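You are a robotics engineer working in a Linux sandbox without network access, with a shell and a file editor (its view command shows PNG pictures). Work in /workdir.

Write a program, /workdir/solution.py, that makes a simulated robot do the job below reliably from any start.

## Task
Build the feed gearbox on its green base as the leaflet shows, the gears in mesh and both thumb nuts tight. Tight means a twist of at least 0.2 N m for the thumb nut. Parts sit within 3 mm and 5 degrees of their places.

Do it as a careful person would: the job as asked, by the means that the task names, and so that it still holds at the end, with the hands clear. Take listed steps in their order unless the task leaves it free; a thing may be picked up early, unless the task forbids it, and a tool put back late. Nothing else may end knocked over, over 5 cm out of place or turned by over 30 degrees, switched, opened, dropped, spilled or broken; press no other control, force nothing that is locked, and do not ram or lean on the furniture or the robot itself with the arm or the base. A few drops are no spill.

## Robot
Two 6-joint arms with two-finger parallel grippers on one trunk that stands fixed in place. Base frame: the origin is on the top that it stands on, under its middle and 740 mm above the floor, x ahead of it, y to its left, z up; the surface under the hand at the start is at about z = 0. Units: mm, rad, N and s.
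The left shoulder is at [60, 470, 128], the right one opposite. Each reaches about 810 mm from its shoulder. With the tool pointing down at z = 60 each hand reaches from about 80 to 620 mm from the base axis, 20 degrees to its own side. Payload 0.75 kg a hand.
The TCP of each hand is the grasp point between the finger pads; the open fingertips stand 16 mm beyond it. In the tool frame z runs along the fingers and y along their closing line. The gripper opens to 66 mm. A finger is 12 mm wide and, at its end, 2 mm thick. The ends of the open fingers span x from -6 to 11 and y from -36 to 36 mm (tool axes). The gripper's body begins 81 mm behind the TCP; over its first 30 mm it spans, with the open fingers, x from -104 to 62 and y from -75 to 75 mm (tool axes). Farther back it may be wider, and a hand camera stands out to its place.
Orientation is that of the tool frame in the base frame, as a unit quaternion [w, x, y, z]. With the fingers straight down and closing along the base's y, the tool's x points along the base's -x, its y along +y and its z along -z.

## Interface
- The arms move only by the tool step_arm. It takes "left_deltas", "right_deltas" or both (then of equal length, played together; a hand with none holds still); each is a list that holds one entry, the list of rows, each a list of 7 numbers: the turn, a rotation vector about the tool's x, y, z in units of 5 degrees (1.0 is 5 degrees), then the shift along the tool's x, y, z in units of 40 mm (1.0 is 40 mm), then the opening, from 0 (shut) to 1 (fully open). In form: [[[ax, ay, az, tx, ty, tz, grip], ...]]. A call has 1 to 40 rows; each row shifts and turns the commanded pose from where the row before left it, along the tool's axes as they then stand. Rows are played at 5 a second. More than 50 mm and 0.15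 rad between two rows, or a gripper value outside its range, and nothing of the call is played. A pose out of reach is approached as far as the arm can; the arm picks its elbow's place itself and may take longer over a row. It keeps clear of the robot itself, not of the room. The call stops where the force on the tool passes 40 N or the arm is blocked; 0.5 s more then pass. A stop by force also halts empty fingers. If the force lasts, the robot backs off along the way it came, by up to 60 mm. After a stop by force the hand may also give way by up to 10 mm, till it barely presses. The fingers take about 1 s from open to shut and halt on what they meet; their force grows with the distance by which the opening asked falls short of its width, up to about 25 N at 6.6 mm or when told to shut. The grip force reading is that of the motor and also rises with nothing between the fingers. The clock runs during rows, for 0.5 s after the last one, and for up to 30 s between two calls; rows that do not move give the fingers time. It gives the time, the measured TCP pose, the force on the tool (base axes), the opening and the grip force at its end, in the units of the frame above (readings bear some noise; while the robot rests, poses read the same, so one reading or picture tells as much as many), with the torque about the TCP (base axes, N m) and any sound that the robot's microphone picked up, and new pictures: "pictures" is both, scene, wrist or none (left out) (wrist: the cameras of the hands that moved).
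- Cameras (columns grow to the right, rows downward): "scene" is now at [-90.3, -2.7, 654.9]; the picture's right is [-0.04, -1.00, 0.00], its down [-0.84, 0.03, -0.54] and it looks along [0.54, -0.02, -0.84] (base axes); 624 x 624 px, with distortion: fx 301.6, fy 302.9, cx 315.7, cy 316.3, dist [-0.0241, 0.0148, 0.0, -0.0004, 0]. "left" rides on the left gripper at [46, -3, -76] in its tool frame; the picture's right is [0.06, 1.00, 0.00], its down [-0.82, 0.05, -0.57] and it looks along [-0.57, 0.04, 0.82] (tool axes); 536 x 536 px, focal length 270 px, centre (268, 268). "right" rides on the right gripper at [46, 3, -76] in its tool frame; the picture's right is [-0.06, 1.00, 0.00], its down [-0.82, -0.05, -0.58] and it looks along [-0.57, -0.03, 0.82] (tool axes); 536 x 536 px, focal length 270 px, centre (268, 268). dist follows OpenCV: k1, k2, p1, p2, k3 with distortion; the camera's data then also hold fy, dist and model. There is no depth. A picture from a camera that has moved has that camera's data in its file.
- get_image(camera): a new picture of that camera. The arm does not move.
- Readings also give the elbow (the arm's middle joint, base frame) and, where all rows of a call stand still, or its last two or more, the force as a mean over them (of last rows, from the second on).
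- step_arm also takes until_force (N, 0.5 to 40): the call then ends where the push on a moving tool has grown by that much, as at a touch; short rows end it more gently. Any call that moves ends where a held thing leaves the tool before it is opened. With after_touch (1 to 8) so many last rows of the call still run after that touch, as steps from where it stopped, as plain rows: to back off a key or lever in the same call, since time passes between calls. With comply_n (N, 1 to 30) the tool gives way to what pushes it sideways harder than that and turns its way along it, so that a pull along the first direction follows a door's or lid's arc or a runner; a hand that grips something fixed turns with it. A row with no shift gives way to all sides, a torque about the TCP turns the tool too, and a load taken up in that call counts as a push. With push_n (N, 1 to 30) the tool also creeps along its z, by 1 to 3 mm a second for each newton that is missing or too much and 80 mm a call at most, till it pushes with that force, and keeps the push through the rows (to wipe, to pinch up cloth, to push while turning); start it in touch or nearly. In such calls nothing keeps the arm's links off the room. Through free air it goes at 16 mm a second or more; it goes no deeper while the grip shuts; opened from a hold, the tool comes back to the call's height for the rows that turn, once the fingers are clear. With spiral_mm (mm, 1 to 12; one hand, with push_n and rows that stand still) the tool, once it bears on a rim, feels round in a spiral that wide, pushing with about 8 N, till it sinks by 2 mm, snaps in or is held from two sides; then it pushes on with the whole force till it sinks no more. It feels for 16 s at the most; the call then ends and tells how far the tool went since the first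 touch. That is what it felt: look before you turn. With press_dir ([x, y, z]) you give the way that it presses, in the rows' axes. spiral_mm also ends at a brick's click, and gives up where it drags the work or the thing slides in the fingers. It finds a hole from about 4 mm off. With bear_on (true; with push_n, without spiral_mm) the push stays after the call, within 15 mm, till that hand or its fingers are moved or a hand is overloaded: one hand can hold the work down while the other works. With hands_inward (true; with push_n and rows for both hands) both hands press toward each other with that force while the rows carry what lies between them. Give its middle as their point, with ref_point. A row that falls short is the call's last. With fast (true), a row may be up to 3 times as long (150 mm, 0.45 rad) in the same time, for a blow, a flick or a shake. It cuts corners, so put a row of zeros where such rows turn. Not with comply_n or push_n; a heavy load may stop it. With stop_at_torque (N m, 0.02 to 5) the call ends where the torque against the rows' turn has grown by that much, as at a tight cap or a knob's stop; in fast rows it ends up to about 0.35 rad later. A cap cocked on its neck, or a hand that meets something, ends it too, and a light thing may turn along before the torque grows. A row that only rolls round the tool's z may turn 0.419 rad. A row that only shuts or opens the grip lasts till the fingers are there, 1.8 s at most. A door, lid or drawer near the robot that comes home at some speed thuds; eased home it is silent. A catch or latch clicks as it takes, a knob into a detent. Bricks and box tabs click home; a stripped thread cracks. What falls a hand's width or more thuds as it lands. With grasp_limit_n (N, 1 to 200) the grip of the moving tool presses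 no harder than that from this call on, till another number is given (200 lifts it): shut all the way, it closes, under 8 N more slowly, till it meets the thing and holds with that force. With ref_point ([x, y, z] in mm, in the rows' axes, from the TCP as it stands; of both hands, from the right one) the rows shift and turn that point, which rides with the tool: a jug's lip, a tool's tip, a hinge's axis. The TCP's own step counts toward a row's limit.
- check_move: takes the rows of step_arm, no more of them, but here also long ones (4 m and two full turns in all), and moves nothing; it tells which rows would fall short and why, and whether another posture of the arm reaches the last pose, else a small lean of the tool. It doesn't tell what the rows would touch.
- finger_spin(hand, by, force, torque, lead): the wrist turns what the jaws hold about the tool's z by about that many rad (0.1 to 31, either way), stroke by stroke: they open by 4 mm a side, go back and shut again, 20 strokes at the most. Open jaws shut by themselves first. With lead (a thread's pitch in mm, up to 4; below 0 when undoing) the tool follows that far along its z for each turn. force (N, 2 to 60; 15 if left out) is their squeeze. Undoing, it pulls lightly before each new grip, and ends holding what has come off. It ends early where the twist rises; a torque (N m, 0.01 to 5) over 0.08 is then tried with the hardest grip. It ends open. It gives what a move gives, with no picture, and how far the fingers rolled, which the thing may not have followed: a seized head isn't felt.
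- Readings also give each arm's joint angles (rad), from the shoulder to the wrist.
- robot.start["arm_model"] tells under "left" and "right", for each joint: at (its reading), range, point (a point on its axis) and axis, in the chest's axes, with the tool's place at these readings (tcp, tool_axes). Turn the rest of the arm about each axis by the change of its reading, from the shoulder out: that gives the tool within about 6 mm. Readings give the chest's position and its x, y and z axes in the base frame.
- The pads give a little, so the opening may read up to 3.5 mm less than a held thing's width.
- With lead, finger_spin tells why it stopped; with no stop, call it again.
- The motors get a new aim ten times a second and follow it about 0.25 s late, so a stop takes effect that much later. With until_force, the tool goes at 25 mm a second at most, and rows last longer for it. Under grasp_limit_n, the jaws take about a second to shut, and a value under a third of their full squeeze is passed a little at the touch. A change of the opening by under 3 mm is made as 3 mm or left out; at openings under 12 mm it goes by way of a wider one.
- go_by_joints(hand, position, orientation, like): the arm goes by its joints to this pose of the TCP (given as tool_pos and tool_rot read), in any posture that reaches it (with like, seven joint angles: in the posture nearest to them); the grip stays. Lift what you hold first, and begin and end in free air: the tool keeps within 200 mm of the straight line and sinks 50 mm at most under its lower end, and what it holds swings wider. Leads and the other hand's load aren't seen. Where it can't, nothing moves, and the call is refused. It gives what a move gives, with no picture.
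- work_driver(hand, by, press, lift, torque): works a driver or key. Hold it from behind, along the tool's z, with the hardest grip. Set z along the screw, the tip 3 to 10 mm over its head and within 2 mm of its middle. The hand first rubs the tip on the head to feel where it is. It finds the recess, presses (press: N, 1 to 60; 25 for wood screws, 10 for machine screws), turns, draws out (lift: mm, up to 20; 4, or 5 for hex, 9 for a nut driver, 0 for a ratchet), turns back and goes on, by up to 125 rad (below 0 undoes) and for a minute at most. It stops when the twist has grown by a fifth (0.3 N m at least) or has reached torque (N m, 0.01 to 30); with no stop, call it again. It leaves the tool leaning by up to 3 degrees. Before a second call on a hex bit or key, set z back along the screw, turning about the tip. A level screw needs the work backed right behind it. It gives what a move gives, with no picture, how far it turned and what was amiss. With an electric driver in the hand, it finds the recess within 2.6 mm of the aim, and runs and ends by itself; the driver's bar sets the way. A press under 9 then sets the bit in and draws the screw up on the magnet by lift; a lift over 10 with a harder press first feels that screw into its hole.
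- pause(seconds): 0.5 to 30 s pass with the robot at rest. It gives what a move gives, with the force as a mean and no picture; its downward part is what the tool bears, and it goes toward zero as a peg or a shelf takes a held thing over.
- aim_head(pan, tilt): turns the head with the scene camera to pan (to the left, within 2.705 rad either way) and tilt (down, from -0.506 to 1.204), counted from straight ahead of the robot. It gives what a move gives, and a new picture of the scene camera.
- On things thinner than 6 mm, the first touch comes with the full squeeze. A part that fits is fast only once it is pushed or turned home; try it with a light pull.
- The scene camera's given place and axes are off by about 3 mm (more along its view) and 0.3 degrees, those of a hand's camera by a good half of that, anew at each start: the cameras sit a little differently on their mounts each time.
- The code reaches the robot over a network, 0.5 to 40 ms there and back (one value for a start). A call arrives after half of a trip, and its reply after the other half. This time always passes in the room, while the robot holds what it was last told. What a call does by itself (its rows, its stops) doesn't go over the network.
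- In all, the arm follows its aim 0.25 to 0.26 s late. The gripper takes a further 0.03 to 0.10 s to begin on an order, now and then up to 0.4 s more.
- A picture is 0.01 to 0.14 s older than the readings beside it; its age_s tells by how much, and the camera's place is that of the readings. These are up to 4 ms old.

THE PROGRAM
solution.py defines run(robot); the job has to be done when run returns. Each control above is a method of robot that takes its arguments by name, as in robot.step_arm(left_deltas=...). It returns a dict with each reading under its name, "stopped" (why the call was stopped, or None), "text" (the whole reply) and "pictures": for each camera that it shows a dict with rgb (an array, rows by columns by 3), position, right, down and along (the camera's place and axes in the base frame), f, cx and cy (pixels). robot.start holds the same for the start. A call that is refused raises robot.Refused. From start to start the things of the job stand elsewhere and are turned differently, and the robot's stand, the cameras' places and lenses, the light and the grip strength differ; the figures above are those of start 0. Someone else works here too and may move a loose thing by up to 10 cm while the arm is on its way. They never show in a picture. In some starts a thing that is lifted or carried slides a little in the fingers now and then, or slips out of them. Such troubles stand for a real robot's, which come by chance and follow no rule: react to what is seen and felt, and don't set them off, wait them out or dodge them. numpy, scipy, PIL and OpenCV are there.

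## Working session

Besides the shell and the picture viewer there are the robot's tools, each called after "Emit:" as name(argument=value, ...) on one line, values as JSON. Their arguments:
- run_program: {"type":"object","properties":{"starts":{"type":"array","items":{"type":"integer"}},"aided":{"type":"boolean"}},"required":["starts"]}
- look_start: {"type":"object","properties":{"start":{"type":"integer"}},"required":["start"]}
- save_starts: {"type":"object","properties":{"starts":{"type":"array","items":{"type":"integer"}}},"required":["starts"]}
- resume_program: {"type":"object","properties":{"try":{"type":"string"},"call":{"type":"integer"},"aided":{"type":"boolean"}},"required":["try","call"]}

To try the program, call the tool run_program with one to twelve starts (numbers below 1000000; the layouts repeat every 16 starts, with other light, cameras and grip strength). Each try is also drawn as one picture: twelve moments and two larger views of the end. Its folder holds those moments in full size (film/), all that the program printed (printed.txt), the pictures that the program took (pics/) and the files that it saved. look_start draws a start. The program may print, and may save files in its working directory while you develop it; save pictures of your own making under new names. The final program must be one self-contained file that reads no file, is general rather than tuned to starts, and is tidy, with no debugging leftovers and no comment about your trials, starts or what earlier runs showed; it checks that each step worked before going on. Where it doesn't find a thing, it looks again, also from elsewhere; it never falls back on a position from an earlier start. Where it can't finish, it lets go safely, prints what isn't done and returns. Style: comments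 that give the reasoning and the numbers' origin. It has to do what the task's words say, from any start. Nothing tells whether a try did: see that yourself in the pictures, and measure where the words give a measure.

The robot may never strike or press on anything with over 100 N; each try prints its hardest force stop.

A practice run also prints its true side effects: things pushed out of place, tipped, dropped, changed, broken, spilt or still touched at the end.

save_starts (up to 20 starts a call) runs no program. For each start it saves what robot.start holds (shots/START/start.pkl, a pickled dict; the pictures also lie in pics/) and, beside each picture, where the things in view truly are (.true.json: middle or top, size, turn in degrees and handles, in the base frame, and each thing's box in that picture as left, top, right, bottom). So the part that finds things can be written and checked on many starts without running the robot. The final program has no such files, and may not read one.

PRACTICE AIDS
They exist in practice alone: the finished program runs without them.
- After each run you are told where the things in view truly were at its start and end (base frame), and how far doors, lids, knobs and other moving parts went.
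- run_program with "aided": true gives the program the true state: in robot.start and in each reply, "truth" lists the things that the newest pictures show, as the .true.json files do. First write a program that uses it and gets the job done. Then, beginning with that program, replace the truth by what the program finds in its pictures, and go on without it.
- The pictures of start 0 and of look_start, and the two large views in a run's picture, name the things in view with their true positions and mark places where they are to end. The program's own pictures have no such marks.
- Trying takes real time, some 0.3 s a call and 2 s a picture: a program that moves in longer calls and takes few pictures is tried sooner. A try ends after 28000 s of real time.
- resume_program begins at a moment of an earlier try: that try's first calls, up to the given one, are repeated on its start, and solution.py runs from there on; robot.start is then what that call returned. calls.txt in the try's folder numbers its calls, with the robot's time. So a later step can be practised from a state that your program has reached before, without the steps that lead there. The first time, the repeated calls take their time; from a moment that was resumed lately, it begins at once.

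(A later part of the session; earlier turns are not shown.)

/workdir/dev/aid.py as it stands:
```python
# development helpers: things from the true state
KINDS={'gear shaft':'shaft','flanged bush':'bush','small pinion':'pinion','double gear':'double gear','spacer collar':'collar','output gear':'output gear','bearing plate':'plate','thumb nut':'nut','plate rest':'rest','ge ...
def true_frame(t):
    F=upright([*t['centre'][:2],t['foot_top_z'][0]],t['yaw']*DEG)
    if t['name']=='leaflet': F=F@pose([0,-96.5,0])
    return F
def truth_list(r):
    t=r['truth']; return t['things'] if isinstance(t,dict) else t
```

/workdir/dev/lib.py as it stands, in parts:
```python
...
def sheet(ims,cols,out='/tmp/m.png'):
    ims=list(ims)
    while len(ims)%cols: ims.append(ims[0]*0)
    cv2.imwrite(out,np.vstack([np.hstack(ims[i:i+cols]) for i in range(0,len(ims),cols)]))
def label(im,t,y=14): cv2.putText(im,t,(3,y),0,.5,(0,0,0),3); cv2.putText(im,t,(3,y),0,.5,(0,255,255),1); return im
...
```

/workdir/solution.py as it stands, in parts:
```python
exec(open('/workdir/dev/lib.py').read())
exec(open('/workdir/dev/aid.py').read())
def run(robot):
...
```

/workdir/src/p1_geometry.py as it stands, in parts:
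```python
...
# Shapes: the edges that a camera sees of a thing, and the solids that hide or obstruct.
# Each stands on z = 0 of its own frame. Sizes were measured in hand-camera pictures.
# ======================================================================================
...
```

Emit:
run_program(starts=[16,17,18,19,20,21,22,23], aided=true)

```text
start 16: the program ran to its end; ended at 11 s after 5 calls; force stops 0; side effects: none; picture: runs/008_start16/film.png
truly, at the start (base frame, mm): gear shaft middle [275.0, 387.0, 38.0], turned -94.0 degrees; flanged bush middle [212.0, 391.0, 30.0], turned -94.0 degrees; gear shaft middle [271.0, 331.0, 38.0], turned -94.0 degrees; flanged bush middle [207.0, 336.0, 30.0], turned -94.0 degrees; gear shaft middle [267.0, 275.0, 38.0], turned -94.0 degrees; flanged bush middle [203.0, 280.0, 30.0], turned -94.0 degrees; small pinion middle [436.0, -158.0, 13.0], turned 101.0 degrees; double gear middle [312.0, -93.0, 13.0], turned 164.0 degrees; spacer collar middle [338.0, 18.0, 7.0], turned -95.0 degrees; output gear middle [76.0, -319.0, 6.0], turned 130.0 degrees; bearing plate middle [244.0, 114.0, 25.0], turned -93.0 degrees; thumb nut middle [381.0, -123.0, 9.0], turned 14.0 degrees; thumb nut middle [315.0, -220.0, 9.0], turned 147.0 degrees; leaflet middle [473.0, 192.0, 133.0], turned -89.0 degrees; shaft board middle [239.0, 333.0, 10.0], turned -94.0 degrees; plate rest middle [244.0, 114.0, 10.0], turned -93.0 degrees
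truly, at the end (base frame, mm): gear shaft middle [275.0, 387.0, 38.0], turned -94.0 degrees; flanged bush middle [212.0, 391.0, 30.0], turned -94.0 degrees; gear shaft middle [271.0, 331.0, 38.0], turned -94.0 degrees; flanged bush middle [207.0, 336.0, 30.0], turned -94.0 degrees; gear shaft middle [267.0, 275.0, 38.0], turned -94.0 degrees; flanged bush middle [203.0, 280.0, 30.0], turned -94.0 degrees; small pinion middle [436.0, -158.0, 13.0], turned 101.0 degrees; double gear middle [312.0, -93.0, 13.0], turned 164.0 degrees; spacer collar middle [338.0, 18.0, 7.0], turned -95.0 degrees; output gear middle [76.0, -319.0, 6.0], turned 130.0 degrees; bearing plate middle [244.0, 114.0, 25.0], turned -93.0 degrees; thumb nut middle [381.0, -123.0, 9.0], turned 14.0 degrees; thumb nut middle [315.0, -220.0, 9.0], turned 147.0 degrees; shaft board middle [239.0, 333.0, 10.0], turned -94.0 degrees; leaflet middle [473.0, 192.0, 133.0], turned -89.0 degrees; gear board middle [160.0, -150.0, 5.0], turned -90.0 degrees

start 17: the program ran to its end; ended at 12 s after 5 calls; force stops 0; side effects: none; picture: runs/008_start17/film.png
truly, at the start (base frame, mm): gear shaft middle [120.0, 312.0, 38.0], turned -63.0 degrees; flanged bush middle [64.0, 282.0, 30.0], turned -63.0 degrees; gear shaft middle [146.0, 262.0, 38.0], turned -63.0 degrees; flanged bush middle [89.0, 232.0, 30.0], turned -63.0 degrees; gear shaft middle [172.0, 212.0, 38.0], turned -63.0 degrees; flanged bush middle [115.0, 183.0, 30.0], turned -63.0 degrees; small pinion middle [315.0, -76.0, 13.0], turned 118.0 degrees; double gear middle [87.0, -241.0, 13.0], turned 165.0 degrees; spacer collar middle [201.0, -403.0, 7.0], turned -177.0 degrees; output gear middle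 [384.0, -289.0, 6.0], turned 33.0 degrees; bearing plate middle [359.0, 88.0, 25.0], turned -113.0 degrees; thumb nut middle [280.0, -209.0, 19.0], turned 171.0 degrees; thumb nut middle [246.0, -318.0, 19.0], turned -70.0 degrees; plate rest middle [359.0, 88.0, 10.0], turned -113.0 degrees; gear board middle [271.0, -253.0, 5.0], turned -92.0 degrees; gearbox base middle [230.0, 0.0, 35.0], turned -90.0 degrees
truly, at the end (base frame, mm): gear shaft middle [120.0, 312.0, 38.0], turned -63.0 degrees; flanged bush middle [64.0, 282.0, 30.0], turned -63.0 degrees; gear shaft middle [146.0, 262.0, 38.0], turned -63.0 degrees; flanged bush middle [89.0, 232.0, 30.0], turned -63.0 degrees; gear shaft middle [172.0, 212.0, 38.0], turned -63.0 degrees; flanged bush middle [115.0, 183.0, 30.0], turned -63.0 degrees; small pinion middle [315.0, -76.0, 13.0], turned 118.0 degrees; double gear middle [87.0, -241.0, 13.0], turned 165.0 degrees; spacer collar middle [201.0, -403.0, 7.0], turned -177.0 degrees; output gear middle [384.0, -289.0, 6.0], turned 33.0 degrees; bearing plate middle [359.0, 88.0, 25.0], turned -113.0 degrees; thumb nut middle [280.0, -209.0, 19.0], turned 171.0 degrees; thumb nut middle [246.0, -318.0, 19.0], turned -70.0 degrees; gear board middle [271.0, -253.0, 5.0], turned -92.0 degrees; shaft board middle [118.0, 247.0, 10.0], turned -63.0 degrees; plate rest middle [359.0, 88.0, 10.0], turned -113.0 degrees

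start 18: the program ran to its end; ended at 11 s after 5 calls; force stops 0; side effects: none; picture: runs/008_start18/film.png
truly, at the start (base frame, mm): gear shaft middle [354.0, 368.0, 38.0], turned -125.0 degrees; flanged bush middle [302.0, 405.0, 30.0], turned -125.0 degrees; gear shaft middle [322.0, 323.0, 38.0], turned -125.0 degrees; flanged bush middle [270.0, 359.0, 30.0], turned -125.0 degrees; gear shaft middle [289.0, 277.0, 38.0], turned -125.0 degrees; flanged bush middle [237.0, 314.0, 30.0], turned -125.0 degrees; small pinion middle [161.0, -291.0, 13.0], turned 157.0 degrees; double gear middle [219.0, -125.0, 23.0], turned 91.0 degrees; spacer collar middle [401.0, -142.0, 7.0], turned -88.0 degrees; output gear middle [274.0, -350.0, 6.0], turned -134.0 degrees; bearing plate middle [344.0, 99.0, 25.0], turned -109.0 degrees; thumb nut middle [293.0, -158.0, 19.0], turned 174.0 degrees; thumb nut middle [93.0, 25.0, 9.0], turned 27.0 degrees; gear board middle [281.0, -154.0, 5.0], turned -94.0 degrees; plate rest middle [344.0, 99.0, 10.0], turned -109.0 degrees; shaft board middle [296.0, 341.0, 10.0], turned -125.0 degrees
truly, at the end (base frame, mm): gear shaft middle [354.0, 368.0, 38.0], turned -125.0 degrees; flanged bush middle [302.0, 405.0, 30.0], turned -125.0 degrees; gear shaft middle [322.0, 323.0, 38.0], turned -125.0 degrees; flanged bush middle [270.0, 359.0, 30.0], turned -125.0 degrees; gear shaft middle [289.0, 277.0, 38.0], turned -125.0 degrees; flanged bush middle [237.0, 314.0, 30.0], turned -125.0 degrees; small pinion middle [161.0, -291.0, 13.0], turned 157.0 degrees; double gear middle [219.0, -125.0, 23.0], turned 91.0 degrees; spacer collar middle [401.0, -142.0, 7.0], turned -88.0 degrees; output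 gear middle [274.0, -350.0, 6.0], turned -134.0 degrees; bearing plate middle [344.0, 99.0, 25.0], turned -109.0 degrees; thumb nut middle [293.0, -158.0, 19.0], turned 174.0 degrees; thumb nut middle [93.0, 25.0, 9.0], turned 27.0 degrees; shaft board middle [296.0, 341.0, 10.0], turned -125.0 degrees; gear board middle [281.0, -154.0, 5.0], turned -94.0 degrees; gearbox base middle [230.0, 100.0, 35.0], turned -90.0 degrees

start 19: the program ran to its end; ended at 12 s after 5 calls; force stops 0; side effects: none; picture: runs/008_start19/film.png
truly, at the start (base frame, mm): gear shaft middle [267.0, 330.0, 38.0], turned -59.0 degrees; flanged bush middle [212.0, 297.0, 30.0], turned -59.0 degrees; gear shaft middle [296.0, 282.0, 38.0], turned -59.0 degrees; flanged bush middle [241.0, 249.0, 30.0], turned -59.0 degrees; gear shaft middle [325.0, 234.0, 38.0], turned -59.0 degrees; flanged bush middle [270.0, 201.0, 30.0], turned -59.0 degrees; small pinion middle [140.0, -341.0, 13.0], turned 128.0 degrees; double gear middle [409.0, -342.0, 13.0], turned 121.0 degrees; spacer collar middle [288.0, -288.0, 17.0], turned -6.0 degrees; output gear middle [111.0, -239.0, 6.0], turned 67.0 degrees; bearing plate middle [336.0, -12.0, 25.0], turned -83.0 degrees; thumb nut middle [322.0, -151.0, 19.0], turned 85.0 degrees; thumb nut middle [420.0, -101.0, 9.0], turned -92.0 degrees; plate rest middle [336.0, -12.0, 10.0], turned -83.0 degrees; gear board middle [256.0, -250.0, 5.0], turned -91.0 degrees; shaft board middle [269.0, 266.0, 10.0], turned -59.0 degrees
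truly, at the end (base frame, mm): gear shaft middle [267.0, 330.0, 38.0], turned -59.0 degrees; flanged bush middle [212.0, 297.0, 30.0], turned -59.0 degrees; gear shaft middle [296.0, 282.0, 38.0], turned -59.0 degrees; flanged bush middle [241.0, 249.0, 30.0], turned -59.0 degrees; gear shaft middle [325.0, 234.0, 38.0], turned -59.0 degrees; flanged bush middle [270.0, 201.0, 30.0], turned -59.0 degrees; small pinion middle [140.0, -341.0, 13.0], turned 128.0 degrees; double gear middle [409.0, -342.0, 13.0], turned 121.0 degrees; spacer collar middle [288.0, -288.0, 17.0], turned -6.0 degrees; output gear middle [111.0, -239.0, 6.0], turned 67.0 degrees; bearing plate middle [336.0, -12.0, 25.0], turned -83.0 degrees; thumb nut middle [322.0, -151.0, 19.0], turned 85.0 degrees; thumb nut middle [420.0, -101.0, 9.0], turned -92.0 degrees; shaft board middle [269.0, 266.0, 10.0], turned -59.0 degrees; gear board middle [256.0, -250.0, 5.0], turned -91.0 degrees

start 20: the program ran to its end; ended at 12 s after 5 calls; force stops 0; side effects: none; picture: runs/008_start20/film.png
truly, at the start (base frame, mm): gear shaft middle [320.0, 406.0, 38.0], turned -70.0 degrees; flanged bush middle [260.0, 384.0, 30.0], turned -70.0 degrees; gear shaft middle [339.0, 353.0, 38.0], turned -70.0 degrees; flanged bush middle [279.0, 331.0, 30.0], turned -70.0 degrees; gear shaft middle [358.0, 300.0, 38.0], turned -70.0 degrees; flanged bush middle [298.0, 279.0, 30.0], turned -70.0 degrees; small pinion middle [193.0, -246.0, 23.0], turned -95.0 degrees; double gear middle [407.0, -164.0, 13.0], turned 145.0 degrees; spacer collar middle [94.0, -102.0, 7.0], turned 20.0 degrees; output gear middle [393.0, -306.0, 6.0], turned -23.0 degrees; bearing plate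 middle [383.0, 56.0, 25.0], turned -95.0 degrees; thumb nut middle [274.0, -234.0, 19.0], turned 122.0 degrees; thumb nut middle [186.0, -169.0, 19.0], turned -155.0 degrees; gear board middle [260.0, -150.0, 5.0], turned -90.0 degrees; gearbox base middle [230.0, 100.0, 35.0], turned -90.0 degrees; plate rest middle [383.0, 56.0, 10.0], turned -95.0 degrees
truly, at the end (base frame, mm): gear shaft middle [320.0, 406.0, 38.0], turned -70.0 degrees; flanged bush middle [260.0, 384.0, 30.0], turned -70.0 degrees; gear shaft middle [339.0, 353.0, 38.0], turned -70.0 degrees; flanged bush middle [279.0, 331.0, 30.0], turned -70.0 degrees; gear shaft middle [358.0, 300.0, 38.0], turned -70.0 degrees; flanged bush middle [298.0, 279.0, 30.0], turned -70.0 degrees; small pinion middle [193.0, -246.0, 23.0], turned -95.0 degrees; double gear middle [407.0, -164.0, 13.0], turned 145.0 degrees; spacer collar middle [94.0, -102.0, 7.0], turned 20.0 degrees; output gear middle [393.0, -306.0, 6.0], turned -23.0 degrees; bearing plate middle [383.0, 56.0, 25.0], turned -95.0 degrees; thumb nut middle [274.0, -234.0, 19.0], turned 122.0 degrees; thumb nut middle [186.0, -169.0, 19.0], turned -155.0 degrees; shaft board middle [309.0, 342.0, 10.0], turned -70.0 degrees; gear board middle [260.0, -150.0, 5.0], turned -90.0 degrees; leaflet middle [560.0, 185.0, 133.0], turned -96.0 degrees

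start 21: the program ran to its end; ended at 12 s after 5 calls; force stops 0; side effects: none; picture: runs/008_start21/film.png
truly, at the start (base frame, mm): gear shaft middle [288.0, 329.0, 38.0], turned -84.0 degrees; flanged bush middle [224.0, 323.0, 30.0], turned -84.0 degrees; gear shaft middle [293.0, 274.0, 38.0], turned -84.0 degrees; flanged bush middle [229.0, 268.0, 30.0], turned -84.0 degrees; gear shaft middle [298.0, 218.0, 38.0], turned -84.0 degrees; flanged bush middle [235.0, 212.0, 30.0], turned -84.0 degrees; small pinion middle [374.0, 204.0, 13.0], turned -109.0 degrees; double gear middle [72.0, -327.0, 13.0], turned -11.0 degrees; spacer collar middle [330.0, -269.0, 17.0], turned 139.0 degrees; output gear middle [75.0, -113.0, 6.0], turned 44.0 degrees; bearing plate middle [377.0, -6.0, 25.0], turned -90.0 degrees; thumb nut middle [448.0, -114.0, 9.0], turned -129.0 degrees; thumb nut middle [418.0, -292.0, 9.0], turned 136.0 degrees; plate rest middle [377.0, -6.0, 10.0], turned -90.0 degrees; shaft board middle [261.0, 271.0, 10.0], turned -84.0 degrees; gearbox base middle [230.0, 0.0, 35.0], turned -90.0 degrees
truly, at the end (base frame, mm): gear shaft middle [288.0, 329.0, 38.0], turned -84.0 degrees; flanged bush middle [224.0, 323.0, 30.0], turned -84.0 degrees; gear shaft middle [293.0, 274.0, 38.0], turned -84.0 degrees; flanged bush middle [229.0, 268.0, 30.0], turned -84.0 degrees; gear shaft middle [298.0, 218.0, 38.0], turned -84.0 degrees; flanged bush middle [235.0, 212.0, 30.0], turned -84.0 degrees; small pinion middle [374.0, 204.0, 13.0], turned -109.0 degrees; double gear middle [72.0, -327.0, 13.0], turned -11.0 degrees; spacer collar middle [330.0, -269.0, 17.0], turned 139.0 degrees; output gear middle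 [75.0, -113.0, 6.0], turned 44.0 degrees; bearing plate middle [377.0, -6.0, 25.0], turned -90.0 degrees; thumb nut middle [448.0, -114.0, 9.0], turned -129.0 degrees; thumb nut middle [418.0, -292.0, 9.0], turned 136.0 degrees; shaft board middle [261.0, 271.0, 10.0], turned -84.0 degrees; gear board middle [260.0, -250.0, 5.0], turned -90.0 degrees

start 22: the program ran to its end; ended at 8 s after 5 calls; force stops 0; side effects: none; picture: runs/008_start22/film.png
truly, at the start (base frame, mm): gear shaft middle [327.0, 213.0, 38.0], turned -92.0 degrees; flanged bush middle [263.0, 216.0, 30.0], turned -92.0 degrees; gear shaft middle [325.0, 157.0, 38.0], turned -92.0 degrees; flanged bush middle [261.0, 160.0, 30.0], turned -92.0 degrees; gear shaft middle [323.0, 101.0, 38.0], turned -92.0 degrees; flanged bush middle [259.0, 104.0, 30.0], turned -92.0 degrees; small pinion middle [263.0, -276.0, 23.0], turned 99.0 degrees; double gear middle [166.0, -271.0, 19.0], turned -19.0 degrees; spacer collar middle [211.0, -352.0, 17.0], turned 2.0 degrees; output gear middle [239.0, -440.0, 16.0], turned -126.0 degrees; bearing plate middle [343.0, -77.0, 25.0], turned -80.0 degrees; thumb nut middle [365.0, -302.0, 9.0], turned 32.0 degrees; thumb nut middle [413.0, -484.0, 9.0], turned -98.0 degrees; gear board middle [260.0, -350.0, 5.0], turned -90.0 degrees; leaflet middle [513.0, -155.0, 133.0], turned -91.0 degrees; shaft board middle [293.0, 158.0, 10.0], turned -92.0 degrees
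truly, at the end (base frame, mm): gear shaft middle [327.0, 213.0, 38.0], turned -92.0 degrees; flanged bush middle [263.0, 216.0, 30.0], turned -92.0 degrees; gear shaft middle [325.0, 157.0, 38.0], turned -92.0 degrees; flanged bush middle [261.0, 160.0, 30.0], turned -92.0 degrees; gear shaft middle [323.0, 101.0, 38.0], turned -92.0 degrees; flanged bush middle [259.0, 104.0, 30.0], turned -92.0 degrees; small pinion middle [263.0, -276.0, 23.0], turned 99.0 degrees; double gear middle [166.0, -271.0, 19.0], turned -19.0 degrees; spacer collar middle [211.0, -352.0, 17.0], turned 2.0 degrees; output gear middle [239.0, -440.0, 16.0], turned -126.0 degrees; bearing plate middle [343.0, -77.0, 25.0], turned -80.0 degrees; thumb nut middle [365.0, -302.0, 9.0], turned 32.0 degrees; thumb nut middle [413.0, -484.0, 9.0], turned -98.0 degrees; gear board middle [260.0, -350.0, 5.0], turned -90.0 degrees; shaft board middle [293.0, 158.0, 10.0], turned -92.0 degrees; leaflet middle [513.0, -155.0, 133.0], turned -91.0 degrees

start 23: the program ran to its end; ended at 11 s after 5 calls; force stops 0; side effects: none; picture: runs/008_start23/film.png
truly, at the start (base frame, mm): gear shaft middle [215.0, 268.0, 38.0], turned -115.0 degrees; flanged bush middle [157.0, 295.0, 30.0], turned -115.0 degrees; gear shaft middle [192.0, 217.0, 38.0], turned -115.0 degrees; flanged bush middle [134.0, 244.0, 30.0], turned -115.0 degrees; gear shaft middle [168.0, 167.0, 38.0], turned -115.0 degrees; flanged bush middle [110.0, 194.0, 30.0], turned -115.0 degrees; small pinion middle [423.0, -116.0, 13.0], turned -101.0 degrees; double gear middle [209.0, -323.0, 23.0], turned -138.0 degrees; spacer collar middle [230.0, -240.0, 17.0], turned 82.0 degrees; output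 gear middle [388.0, -293.0, 6.0], turned -1.0 degrees; bearing plate middle [346.0, 8.0, 25.0], turned -100.0 degrees; thumb nut middle [379.0, -204.0, 9.0], turned -6.0 degrees; thumb nut middle [370.0, -353.0, 9.0], turned -105.0 degrees; gear board middle [260.0, -250.0, 5.0], turned -90.0 degrees; plate rest middle [346.0, 8.0, 10.0], turned -100.0 degrees; gearbox base middle [230.0, 0.0, 35.0], turned -90.0 degrees
truly, at the end (base frame, mm): gear shaft middle [215.0, 268.0, 38.0], turned -115.0 degrees; flanged bush middle [157.0, 295.0, 30.0], turned -115.0 degrees; gear shaft middle [192.0, 217.0, 38.0], turned -115.0 degrees; flanged bush middle [134.0, 244.0, 30.0], turned -115.0 degrees; gear shaft middle [168.0, 167.0, 38.0], turned -115.0 degrees; flanged bush middle [110.0, 194.0, 30.0], turned -115.0 degrees; small pinion middle [423.0, -116.0, 13.0], turned -101.0 degrees; double gear middle [209.0, -323.0, 23.0], turned -138.0 degrees; spacer collar middle [230.0, -240.0, 17.0], turned 82.0 degrees; output gear middle [388.0, -293.0, 6.0], turned -1.0 degrees; bearing plate middle [346.0, 8.0, 25.0], turned -100.0 degrees; thumb nut middle [379.0, -204.0, 9.0], turned -6.0 degrees; thumb nut middle [370.0, -353.0, 9.0], turned -105.0 degrees; gear board middle [260.0, -250.0, 5.0], turned -90.0 degrees; shaft board middle [163.0, 231.0, 10.0], turned -115.0 degrees
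```

Emit:
run_program(starts=[24,25,26,27,28,29,30,31], aided=true)

```text
start 24: the program ran to its end; ended at 11 s after 5 calls; force stops 0; side effects: none; picture: runs/009_start24/film.png
truly, at the start (base frame, mm): gear shaft middle [160.0, 317.0, 38.0], turned -78.0 degrees; flanged bush middle [97.0, 304.0, 30.0], turned -78.0 degrees; gear shaft middle [172.0, 263.0, 38.0], turned -78.0 degrees; flanged bush middle [109.0, 249.0, 30.0], turned -78.0 degrees; gear shaft middle [184.0, 208.0, 38.0], turned -78.0 degrees; flanged bush middle [121.0, 194.0, 30.0], turned -78.0 degrees; small pinion middle [26.0, -252.0, 13.0], turned -87.0 degrees; double gear middle [107.0, -42.0, 13.0], turned 5.0 degrees; spacer collar middle [286.0, -149.0, 17.0], turned -118.0 degrees; output gear middle [396.0, -212.0, 6.0], turned -129.0 degrees; bearing plate middle [355.0, 65.0, 25.0], turned -96.0 degrees; thumb nut middle [372.0, -128.0, 9.0], turned 41.0 degrees; thumb nut middle [388.0, -289.0, 9.0], turned 99.0 degrees; plate rest middle [355.0, 65.0, 10.0], turned -96.0 degrees; gearbox base middle [230.0, 0.0, 35.0], turned -90.0 degrees; gear board middle [238.0, -252.0, 5.0], turned -91.0 degrees
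truly, at the end (base frame, mm): gear shaft middle [160.0, 317.0, 38.0], turned -78.0 degrees; flanged bush middle [97.0, 304.0, 30.0], turned -78.0 degrees; gear shaft middle [172.0, 263.0, 38.0], turned -78.0 degrees; flanged bush middle [109.0, 249.0, 30.0], turned -78.0 degrees; gear shaft middle [184.0, 208.0, 38.0], turned -78.0 degrees; flanged bush middle [121.0, 194.0, 30.0], turned -78.0 degrees; small pinion middle [26.0, -252.0, 13.0], turned -87.0 degrees; double gear middle [107.0, -42.0, 13.0], turned 5.0 degrees; spacer collar middle [286.0, -149.0, 17.0], turned -118.0 degrees; output gear middle [396.0, -212.0, 6.0], turned -129.0 degrees; bearing plate middle [355.0, 65.0, 25.0], turned -96.0 degrees; thumb nut middle [372.0, -128.0, 9.0], turned 41.0 degrees; thumb nut middle [388.0, -289.0, 9.0], turned 99.0 degrees; gear board middle [238.0, -252.0, 5.0], turned -91.0 degrees; shaft board middle [140.0, 256.0, 10.0], turned -78.0 degrees

start 25: the program ran to its end; ended at 11 s after 5 calls; force stops 0; side effects: none; picture: runs/009_start25/film.png
truly, at the start (base frame, mm): gear shaft middle [173.0, 337.0, 38.0], turned -91.0 degrees; flanged bush middle [109.0, 338.0, 30.0], turned -91.0 degrees; gear shaft middle [172.0, 281.0, 38.0], turned -91.0 degrees; flanged bush middle [108.0, 282.0, 30.0], turned -91.0 degrees; gear shaft middle [171.0, 225.0, 38.0], turned -91.0 degrees; flanged bush middle [107.0, 226.0, 30.0], turned -91.0 degrees; small pinion middle [391.0, -90.0, 13.0], turned -51.0 degrees; double gear middle [187.0, -130.0, 22.0], turned 139.0 degrees; spacer collar middle [436.0, -231.0, 7.0], turned -123.0 degrees; output gear middle [107.0, -261.0, 6.0], turned -5.0 degrees; bearing plate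 middle [359.0, 68.0, 25.0], turned -69.0 degrees; thumb nut middle [168.0, -276.0, 9.0], turned 13.0 degrees; thumb nut middle [403.0, -154.0, 9.0], turned -46.0 degrees; plate rest middle [359.0, 68.0, 10.0], turned -69.0 degrees; gear board middle [269.0, -198.0, 5.0], turned -90.0 degrees; gearbox base middle [230.0, 50.0, 35.0], turned -90.0 degrees
truly, at the end (base frame, mm): gear shaft middle [173.0, 337.0, 38.0], turned -91.0 degrees; flanged bush middle [109.0, 338.0, 30.0], turned -91.0 degrees; gear shaft middle [172.0, 281.0, 38.0], turned -91.0 degrees; flanged bush middle [108.0, 282.0, 30.0], turned -91.0 degrees; gear shaft middle [171.0, 225.0, 38.0], turned -91.0 degrees; flanged bush middle [107.0, 226.0, 30.0], turned -91.0 degrees; small pinion middle [391.0, -90.0, 13.0], turned -51.0 degrees; double gear middle [187.0, -130.0, 22.0], turned 139.0 degrees; spacer collar middle [436.0, -231.0, 7.0], turned -123.0 degrees; output gear middle [107.0, -261.0, 6.0], turned -5.0 degrees; bearing plate middle [359.0, 68.0, 25.0], turned -69.0 degrees; thumb nut middle [168.0, -276.0, 9.0], turned 13.0 degrees; thumb nut middle [403.0, -154.0, 9.0], turned -46.0 degrees; shaft board middle [140.0, 281.0, 10.0], turned -91.0 degrees; gear board middle [269.0, -198.0, 5.0], turned -90.0 degrees

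start 26: the program ran to its end; ended at 12 s after 5 calls; force stops 0; side effects: none; picture: runs/009_start26/film.png
truly, at the start (base frame, mm): gear shaft middle [350.0, 284.0, 38.0], turned -77.0 degrees; flanged bush middle [288.0, 269.0, 30.0], turned -77.0 degrees; gear shaft middle [363.0, 229.0, 38.0], turned -77.0 degrees; flanged bush middle [301.0, 215.0, 30.0], turned -77.0 degrees; gear shaft middle [376.0, 175.0, 38.0], turned -77.0 degrees; flanged bush middle [313.0, 160.0, 30.0], turned -77.0 degrees; small pinion middle [91.0, -264.0, 13.0], turned 85.0 degrees; double gear middle [82.0, -169.0, 13.0], turned 78.0 degrees; spacer collar middle [96.0, -44.0, 7.0], turned 18.0 degrees; output gear middle [174.0, -341.0, 13.0], turned 134.0 degrees; bearing plate middle [375.0, -2.0, 25.0], turned -101.0 degrees; thumb nut middle [420.0, -249.0, 9.0], turned 145.0 degrees; thumb nut middle [460.0, -387.0, 9.0], turned -153.0 degrees; plate rest middle [375.0, -2.0, 10.0], turned -101.0 degrees; gear board middle [260.0, -250.0, 5.0], turned -90.0 degrees; gearbox base middle [230.0, 0.0, 35.0], turned -90.0 degrees
truly, at the end (base frame, mm): gear shaft middle [350.0, 284.0, 38.0], turned -77.0 degrees; flanged bush middle [288.0, 269.0, 30.0], turned -77.0 degrees; gear shaft middle [363.0, 229.0, 38.0], turned -77.0 degrees; flanged bush middle [301.0, 215.0, 30.0], turned -77.0 degrees; gear shaft middle [376.0, 175.0, 38.0], turned -77.0 degrees; flanged bush middle [313.0, 160.0, 30.0], turned -77.0 degrees; small pinion middle [91.0, -264.0, 13.0], turned 85.0 degrees; double gear middle [82.0, -169.0, 13.0], turned 78.0 degrees; spacer collar middle [96.0, -44.0, 7.0], turned 18.0 degrees; output gear middle [174.0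, -341.0, 13.0], turned 134.0 degrees; bearing plate middle [375.0, -2.0, 25.0], turned -101.0 degrees; thumb nut middle [420.0, -249.0, 9.0], turned 145.0 degrees; thumb nut middle [460.0, -387.0, 9.0], turned -153.0 degrees; gear board middle [260.0, -250.0, 5.0], turned -90.0 degrees; shaft board middle [332.0, 222.0, 10.0], turned -77.0 degrees

start 27: the program ran to its end; ended at 12 s after 5 calls; force stops 0; side effects: none; picture: runs/009_start27/film.png
truly, at the start (base frame, mm): gear shaft middle [280.0, 317.0, 38.0], turned -103.0 degrees; flanged bush middle [217.0, 332.0, 30.0], turned -103.0 degrees; gear shaft middle [267.0, 263.0, 38.0], turned -103.0 degrees; flanged bush middle [205.0, 277.0, 30.0], turned -103.0 degrees; gear shaft middle [254.0, 208.0, 38.0], turned -103.0 degrees; flanged bush middle [192.0, 223.0, 30.0], turned -103.0 degrees; small pinion middle [377.0, -232.0, 13.0], turned 33.0 degrees; double gear middle [51.0, -224.0, 13.0], turned -12.0 degrees; spacer collar middle [35.0, -154.0, 7.0], turned 130.0 degrees; output gear middle [250.0, -275.0, 16.0], turned -99.0 degrees; bearing plate middle [346.0, -6.0, 25.0], turned -83.0 degrees; thumb nut middle [427.0, -317.0, 9.0], turned 115.0 degrees; thumb nut middle [247.0, -414.0, 9.0], turned 48.0 degrees; gearbox base middle [230.0, 0.0, 35.0], turned -90.0 degrees; plate rest middle [346.0, -6.0, 10.0], turned -83.0 degrees; gear board middle [260.0, -250.0, 5.0], turned -90.0 degrees
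truly, at the end (base frame, mm): gear shaft middle [280.0, 317.0, 38.0], turned -103.0 degrees; flanged bush middle [217.0, 332.0, 30.0], turned -103.0 degrees; gear shaft middle [267.0, 263.0, 38.0], turned -103.0 degrees; flanged bush middle [205.0, 277.0, 30.0], turned -103.0 degrees; gear shaft middle [254.0, 208.0, 38.0], turned -103.0 degrees; flanged bush middle [192.0, 223.0, 30.0], turned -103.0 degrees; small pinion middle [377.0, -232.0, 13.0], turned 33.0 degrees; double gear middle [51.0, -224.0, 13.0], turned -12.0 degrees; spacer collar middle [35.0, -154.0, 7.0], turned 130.0 degrees; output gear middle [250.0, -275.0, 16.0], turned -99.0 degrees; bearing plate middle [346.0, -6.0, 25.0], turned -83.0 degrees; thumb nut middle [427.0, -317.0, 9.0], turned 115.0 degrees; thumb nut middle [247.0, -414.0, 9.0], turned 48.0 degrees; shaft board middle [236.0, 270.0, 10.0], turned -103.0 degrees; gear board middle [260.0, -250.0, 5.0], turned -90.0 degrees

start 28: the program ran to its end; ended at 12 s after 5 calls; force stops 0; side effects: none; picture: runs/009_start28/film.png
truly, at the start (base frame, mm): gear shaft middle [271.0, 335.0, 38.0], turned -67.0 degrees; flanged bush middle [212.0, 310.0, 30.0], turned -67.0 degrees; gear shaft middle [293.0, 284.0, 38.0], turned -67.0 degrees; flanged bush middle [234.0, 259.0, 30.0], turned -67.0 degrees; gear shaft middle [315.0, 232.0, 38.0], turned -67.0 degrees; flanged bush middle [256.0, 207.0, 30.0], turned -67.0 degrees; small pinion middle [384.0, -117.0, 13.0], turned -108.0 degrees; double gear middle [265.0, -391.0, 19.0], turned 25.0 degrees; spacer collar middle [279.0, -271.0, 17.0], turned 84.0 degrees; output gear middle [83.0, -306.0, 6.0], turned 106.0 degrees; bearing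 plate middle [355.0, 38.0, 25.0], turned -116.0 degrees; thumb nut middle [439.0, -257.0, 9.0], turned 140.0 degrees; thumb nut middle [283.0, -193.0, 19.0], turned -51.0 degrees; plate rest middle [355.0, 38.0, 10.0], turned -116.0 degrees; shaft board middle [264.0, 271.0, 10.0], turned -67.0 degrees; gearbox base middle [230.0, 0.0, 35.0], turned -90.0 degrees
truly, at the end (base frame, mm): gear shaft middle [271.0, 335.0, 38.0], turned -67.0 degrees; flanged bush middle [212.0, 310.0, 30.0], turned -67.0 degrees; gear shaft middle [293.0, 284.0, 38.0], turned -67.0 degrees; flanged bush middle [234.0, 259.0, 30.0], turned -67.0 degrees; gear shaft middle [315.0, 232.0, 38.0], turned -67.0 degrees; flanged bush middle [256.0, 207.0, 30.0], turned -67.0 degrees; small pinion middle [384.0, -117.0, 13.0], turned -108.0 degrees; double gear middle [265.0, -391.0, 19.0], turned 25.0 degrees; spacer collar middle [279.0, -271.0, 17.0], turned 84.0 degrees; output gear middle [83.0, -306.0, 6.0], turned 106.0 degrees; bearing plate middle [355.0, 38.0, 25.0], turned -116.0 degrees; thumb nut middle [439.0, -257.0, 9.0], turned 140.0 degrees; thumb nut middle [283.0, -193.0, 19.0], turned -51.0 degrees; gear board middle [316.0, -278.0, 5.0], turned -103.0 degrees; shaft board middle [264.0, 271.0, 10.0], turned -67.0 degrees

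start 29: the program ran to its end; ended at 12 s after 5 calls; force stops 0; side effects: none; picture: runs/009_start29/film.png
truly, at the start (base frame, mm): gear shaft middle [304.0, 386.0, 38.0], turned -89.0 degrees; flanged bush middle [240.0, 385.0, 30.0], turned -89.0 degrees; gear shaft middle [305.0, 330.0, 38.0], turned -89.0 degrees; flanged bush middle [241.0, 329.0, 30.0], turned -89.0 degrees; gear shaft middle [306.0, 274.0, 38.0], turned -89.0 degrees; flanged bush middle [242.0, 273.0, 30.0], turned -89.0 degrees; small pinion middle [401.0, -69.0, 13.0], turned -35.0 degrees; double gear middle [406.0, -211.0, 13.0], turned -22.0 degrees; spacer collar middle [25.0, -230.0, 7.0], turned 92.0 degrees; output gear middle [120.0, -113.0, 6.0], turned -58.0 degrees; bearing plate middle [379.0, 109.0, 25.0], turned -79.0 degrees; thumb nut middle [266.0, -237.0, 19.0], turned -62.0 degrees; thumb nut middle [137.0, -317.0, 9.0], turned 114.0 degrees; gear board middle [270.0, -133.0, 5.0], turned -92.0 degrees; shaft board middle [273.0, 330.0, 10.0], turned -89.0 degrees; plate rest middle [379.0, 109.0, 10.0], turned -79.0 degrees
truly, at the end (base frame, mm): gear shaft middle [304.0, 386.0, 38.0], turned -89.0 degrees; flanged bush middle [240.0, 385.0, 30.0], turned -89.0 degrees; gear shaft middle [305.0, 330.0, 38.0], turned -89.0 degrees; flanged bush middle [241.0, 329.0, 30.0], turned -89.0 degrees; gear shaft middle [306.0, 274.0, 38.0], turned -89.0 degrees; flanged bush middle [242.0, 273.0, 30.0], turned -89.0 degrees; small pinion middle [401.0, -69.0, 13.0], turned -35.0 degrees; double gear middle [406.0, -211.0, 13.0], turned -22.0 degrees; spacer collar middle [25.0, -230.0, 7.0], turned 92.0 degrees; output gear middle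 [120.0, -113.0, 6.0], turned -58.0 degrees; bearing plate middle [379.0, 109.0, 25.0], turned -79.0 degrees; thumb nut middle [266.0, -237.0, 19.0], turned -62.0 degrees; thumb nut middle [137.0, -317.0, 9.0], turned 114.0 degrees; shaft board middle [273.0, 330.0, 10.0], turned -89.0 degrees; gear board middle [270.0, -133.0, 5.0], turned -92.0 degrees; gearbox base middle [230.0, 100.0, 35.0], turned -90.0 degrees

start 30: the program ran to its end; ended at 12 s after 5 calls; force stops 0; side effects: none; picture: runs/009_start30/film.png
truly, at the start (base frame, mm): gear shaft middle [201.0, 223.0, 38.0], turned -94.0 degrees; flanged bush middle [138.0, 226.0, 30.0], turned -94.0 degrees; gear shaft middle [198.0, 167.0, 38.0], turned -94.0 degrees; flanged bush middle [134.0, 171.0, 30.0], turned -94.0 degrees; gear shaft middle [195.0, 111.0, 38.0], turned -94.0 degrees; flanged bush middle [131.0, 115.0, 30.0], turned -94.0 degrees; small pinion middle [473.0, -302.0, 13.0], turned -167.0 degrees; double gear middle [315.0, -353.0, 23.0], turned 49.0 degrees; spacer collar middle [375.0, -265.0, 7.0], turned -129.0 degrees; output gear middle [10.0, -169.0, 6.0], turned -125.0 degrees; bearing plate middle [352.0, -62.0, 25.0], turned -112.0 degrees; thumb nut middle [193.0, -474.0, 9.0], turned 73.0 degrees; thumb nut middle [387.0, -326.0, 9.0], turned 178.0 degrees; plate rest middle [352.0, -62.0, 10.0], turned -112.0 degrees; leaflet middle [573.0, -12.0, 133.0], turned -103.0 degrees; gearbox base middle [230.0, -100.0, 35.0], turned -90.0 degrees
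truly, at the end (base frame, mm): gear shaft middle [201.0, 223.0, 38.0], turned -94.0 degrees; flanged bush middle [138.0, 226.0, 30.0], turned -94.0 degrees; gear shaft middle [198.0, 167.0, 38.0], turned -94.0 degrees; flanged bush middle [134.0, 171.0, 30.0], turned -94.0 degrees; gear shaft middle [195.0, 111.0, 38.0], turned -94.0 degrees; flanged bush middle [131.0, 115.0, 30.0], turned -94.0 degrees; small pinion middle [473.0, -302.0, 13.0], turned -167.0 degrees; double gear middle [315.0, -353.0, 23.0], turned 49.0 degrees; spacer collar middle [375.0, -265.0, 7.0], turned -129.0 degrees; output gear middle [10.0, -169.0, 6.0], turned -125.0 degrees; bearing plate middle [352.0, -62.0, 25.0], turned -112.0 degrees; thumb nut middle [193.0, -474.0, 9.0], turned 73.0 degrees; thumb nut middle [387.0, -326.0, 9.0], turned 178.0 degrees; gear board middle [260.0, -350.0, 5.0], turned -90.0 degrees; shaft board middle [166.0, 169.0, 10.0], turned -94.0 degrees; gearbox base middle [230.0, -100.0, 35.0], turned -90.0 degrees

start 31: the program ran to its end; ended at 12 s after 5 calls; force stops 0; side effects: none; picture: runs/009_start31/film.png
truly, at the start (base frame, mm): gear shaft middle [322.0, 316.0, 38.0], turned -121.0 degrees; flanged bush middle [267.0, 349.0, 30.0], turned -121.0 degrees; gear shaft middle [293.0, 268.0, 38.0], turned -121.0 degrees; flanged bush middle [238.0, 301.0, 30.0], turned -121.0 degrees; gear shaft middle [264.0, 220.0, 38.0], turned -121.0 degrees; flanged bush middle [209.0, 253.0, 30.0], turned -121.0 degrees; small pinion middle [367.0, 73.0, 13.0], turned -164.0 degrees; double gear middle [322.0, -144.0, 13.0], turned -171.0 degrees; spacer collar middle [236.0, -395.0, 7.0], turned -151.0 degrees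; output gear middle [276.0, -258.0, 6.0], turned 160.0 degrees; bearing plate middle [285.0, 41.0, 25.0], turned -91.0 degrees; thumb nut middle [179.0, -195.0, 19.0], turned 95.0 degrees; thumb nut middle [109.0, -140.0, 19.0], turned -8.0 degrees; leaflet middle [527.0, 29.0, 133.0], turned -86.0 degrees; plate rest middle [285.0, 41.0, 10.0], turned -91.0 degrees; gearbox base middle [180.0, 50.0, 35.0], turned -90.0 degrees
truly, at the end (base frame, mm): gear shaft middle [322.0, 316.0, 38.0], turned -121.0 degrees; flanged bush middle [267.0, 349.0, 30.0], turned -121.0 degrees; gear shaft middle [293.0, 268.0, 38.0], turned -121.0 degrees; flanged bush middle [238.0, 301.0, 30.0], turned -121.0 degrees; gear shaft middle [264.0, 220.0, 38.0], turned -121.0 degrees; flanged bush middle [209.0, 253.0, 30.0], turned -121.0 degrees; small pinion middle [367.0, 73.0, 13.0], turned -164.0 degrees; double gear middle [322.0, -144.0, 13.0], turned -171.0 degrees; spacer collar middle [236.0, -395.0, 7.0], turned -151.0 degrees; output gear middle [276.0, -258.0, 6.0], turned 160.0 degrees; bearing plate middle [285.0, 41.0, 25.0], turned -91.0 degrees; thumb nut middle [179.0, -195.0, 19.0], turned 95.0 degrees; thumb nut middle [109.0, -140.0, 19.0], turned -8.0 degrees; shaft board middle [266.0, 285.0, 10.0], turned -121.0 degrees; gear board middle [128.0, -219.0, 5.0], turned -92.0 degrees
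```

```bash
cd /workdir; cat > dev/mktruth.py <<'EOF'
exec(open('/workdir/dev/lib.py').read());exec(open('/workdir/dev/aid.py').read())
T={}
ims=[]
for i in range(16):
    d={}
    ls=[json.load(open(f'/workdir/shots/{i}/pics/000_{c}.true.json'))['things'] for c in('scene','left','right')]
    sv=pickle.load(open(glob.glob(f'/workdir/runs/00[89]_start{i+16}/survey.pkl')[0],'rb'))
    ls+=[truth_list(r) for r in sv]
    for l in ls:
        for t in l:
            if not any(k[0]==t['name'] and np.linalg.norm(np.subtract(k[1],t['centre']))<8 for k in d): d[(t['name'],tuple(t['centre']))]=t
    T[i]=list(d.values()); ks=[k[0] for k in d]
    print(i,len(d),[n for n in KINDS if n not in ks])
    ims.append(label(np.ascontiguousarray(sv[1]['pictures']['scene']['rgb'][110:470,90:570,::-1]),str(i+16)))
pickle.dump(T,open('/workdir/dev/truth.pkl','wb'))
sheet(ims,4)
EOF
python3 dev/mktruth.py
```

```text
0 17 ['gearbox base']
1 17 ['leaflet']
2 17 ['leaflet']
3 16 ['gearbox base', 'leaflet']
4 18 []
5 18 []
6 16 ['plate rest', 'gearbox base']
7 17 ['leaflet']
8 17 ['leaflet']
9 18 []
10 17 ['leaflet']
11 17 ['leaflet']
12 17 ['leaflet']
13 17 ['leaflet']
14 18 []
15 18 []
```

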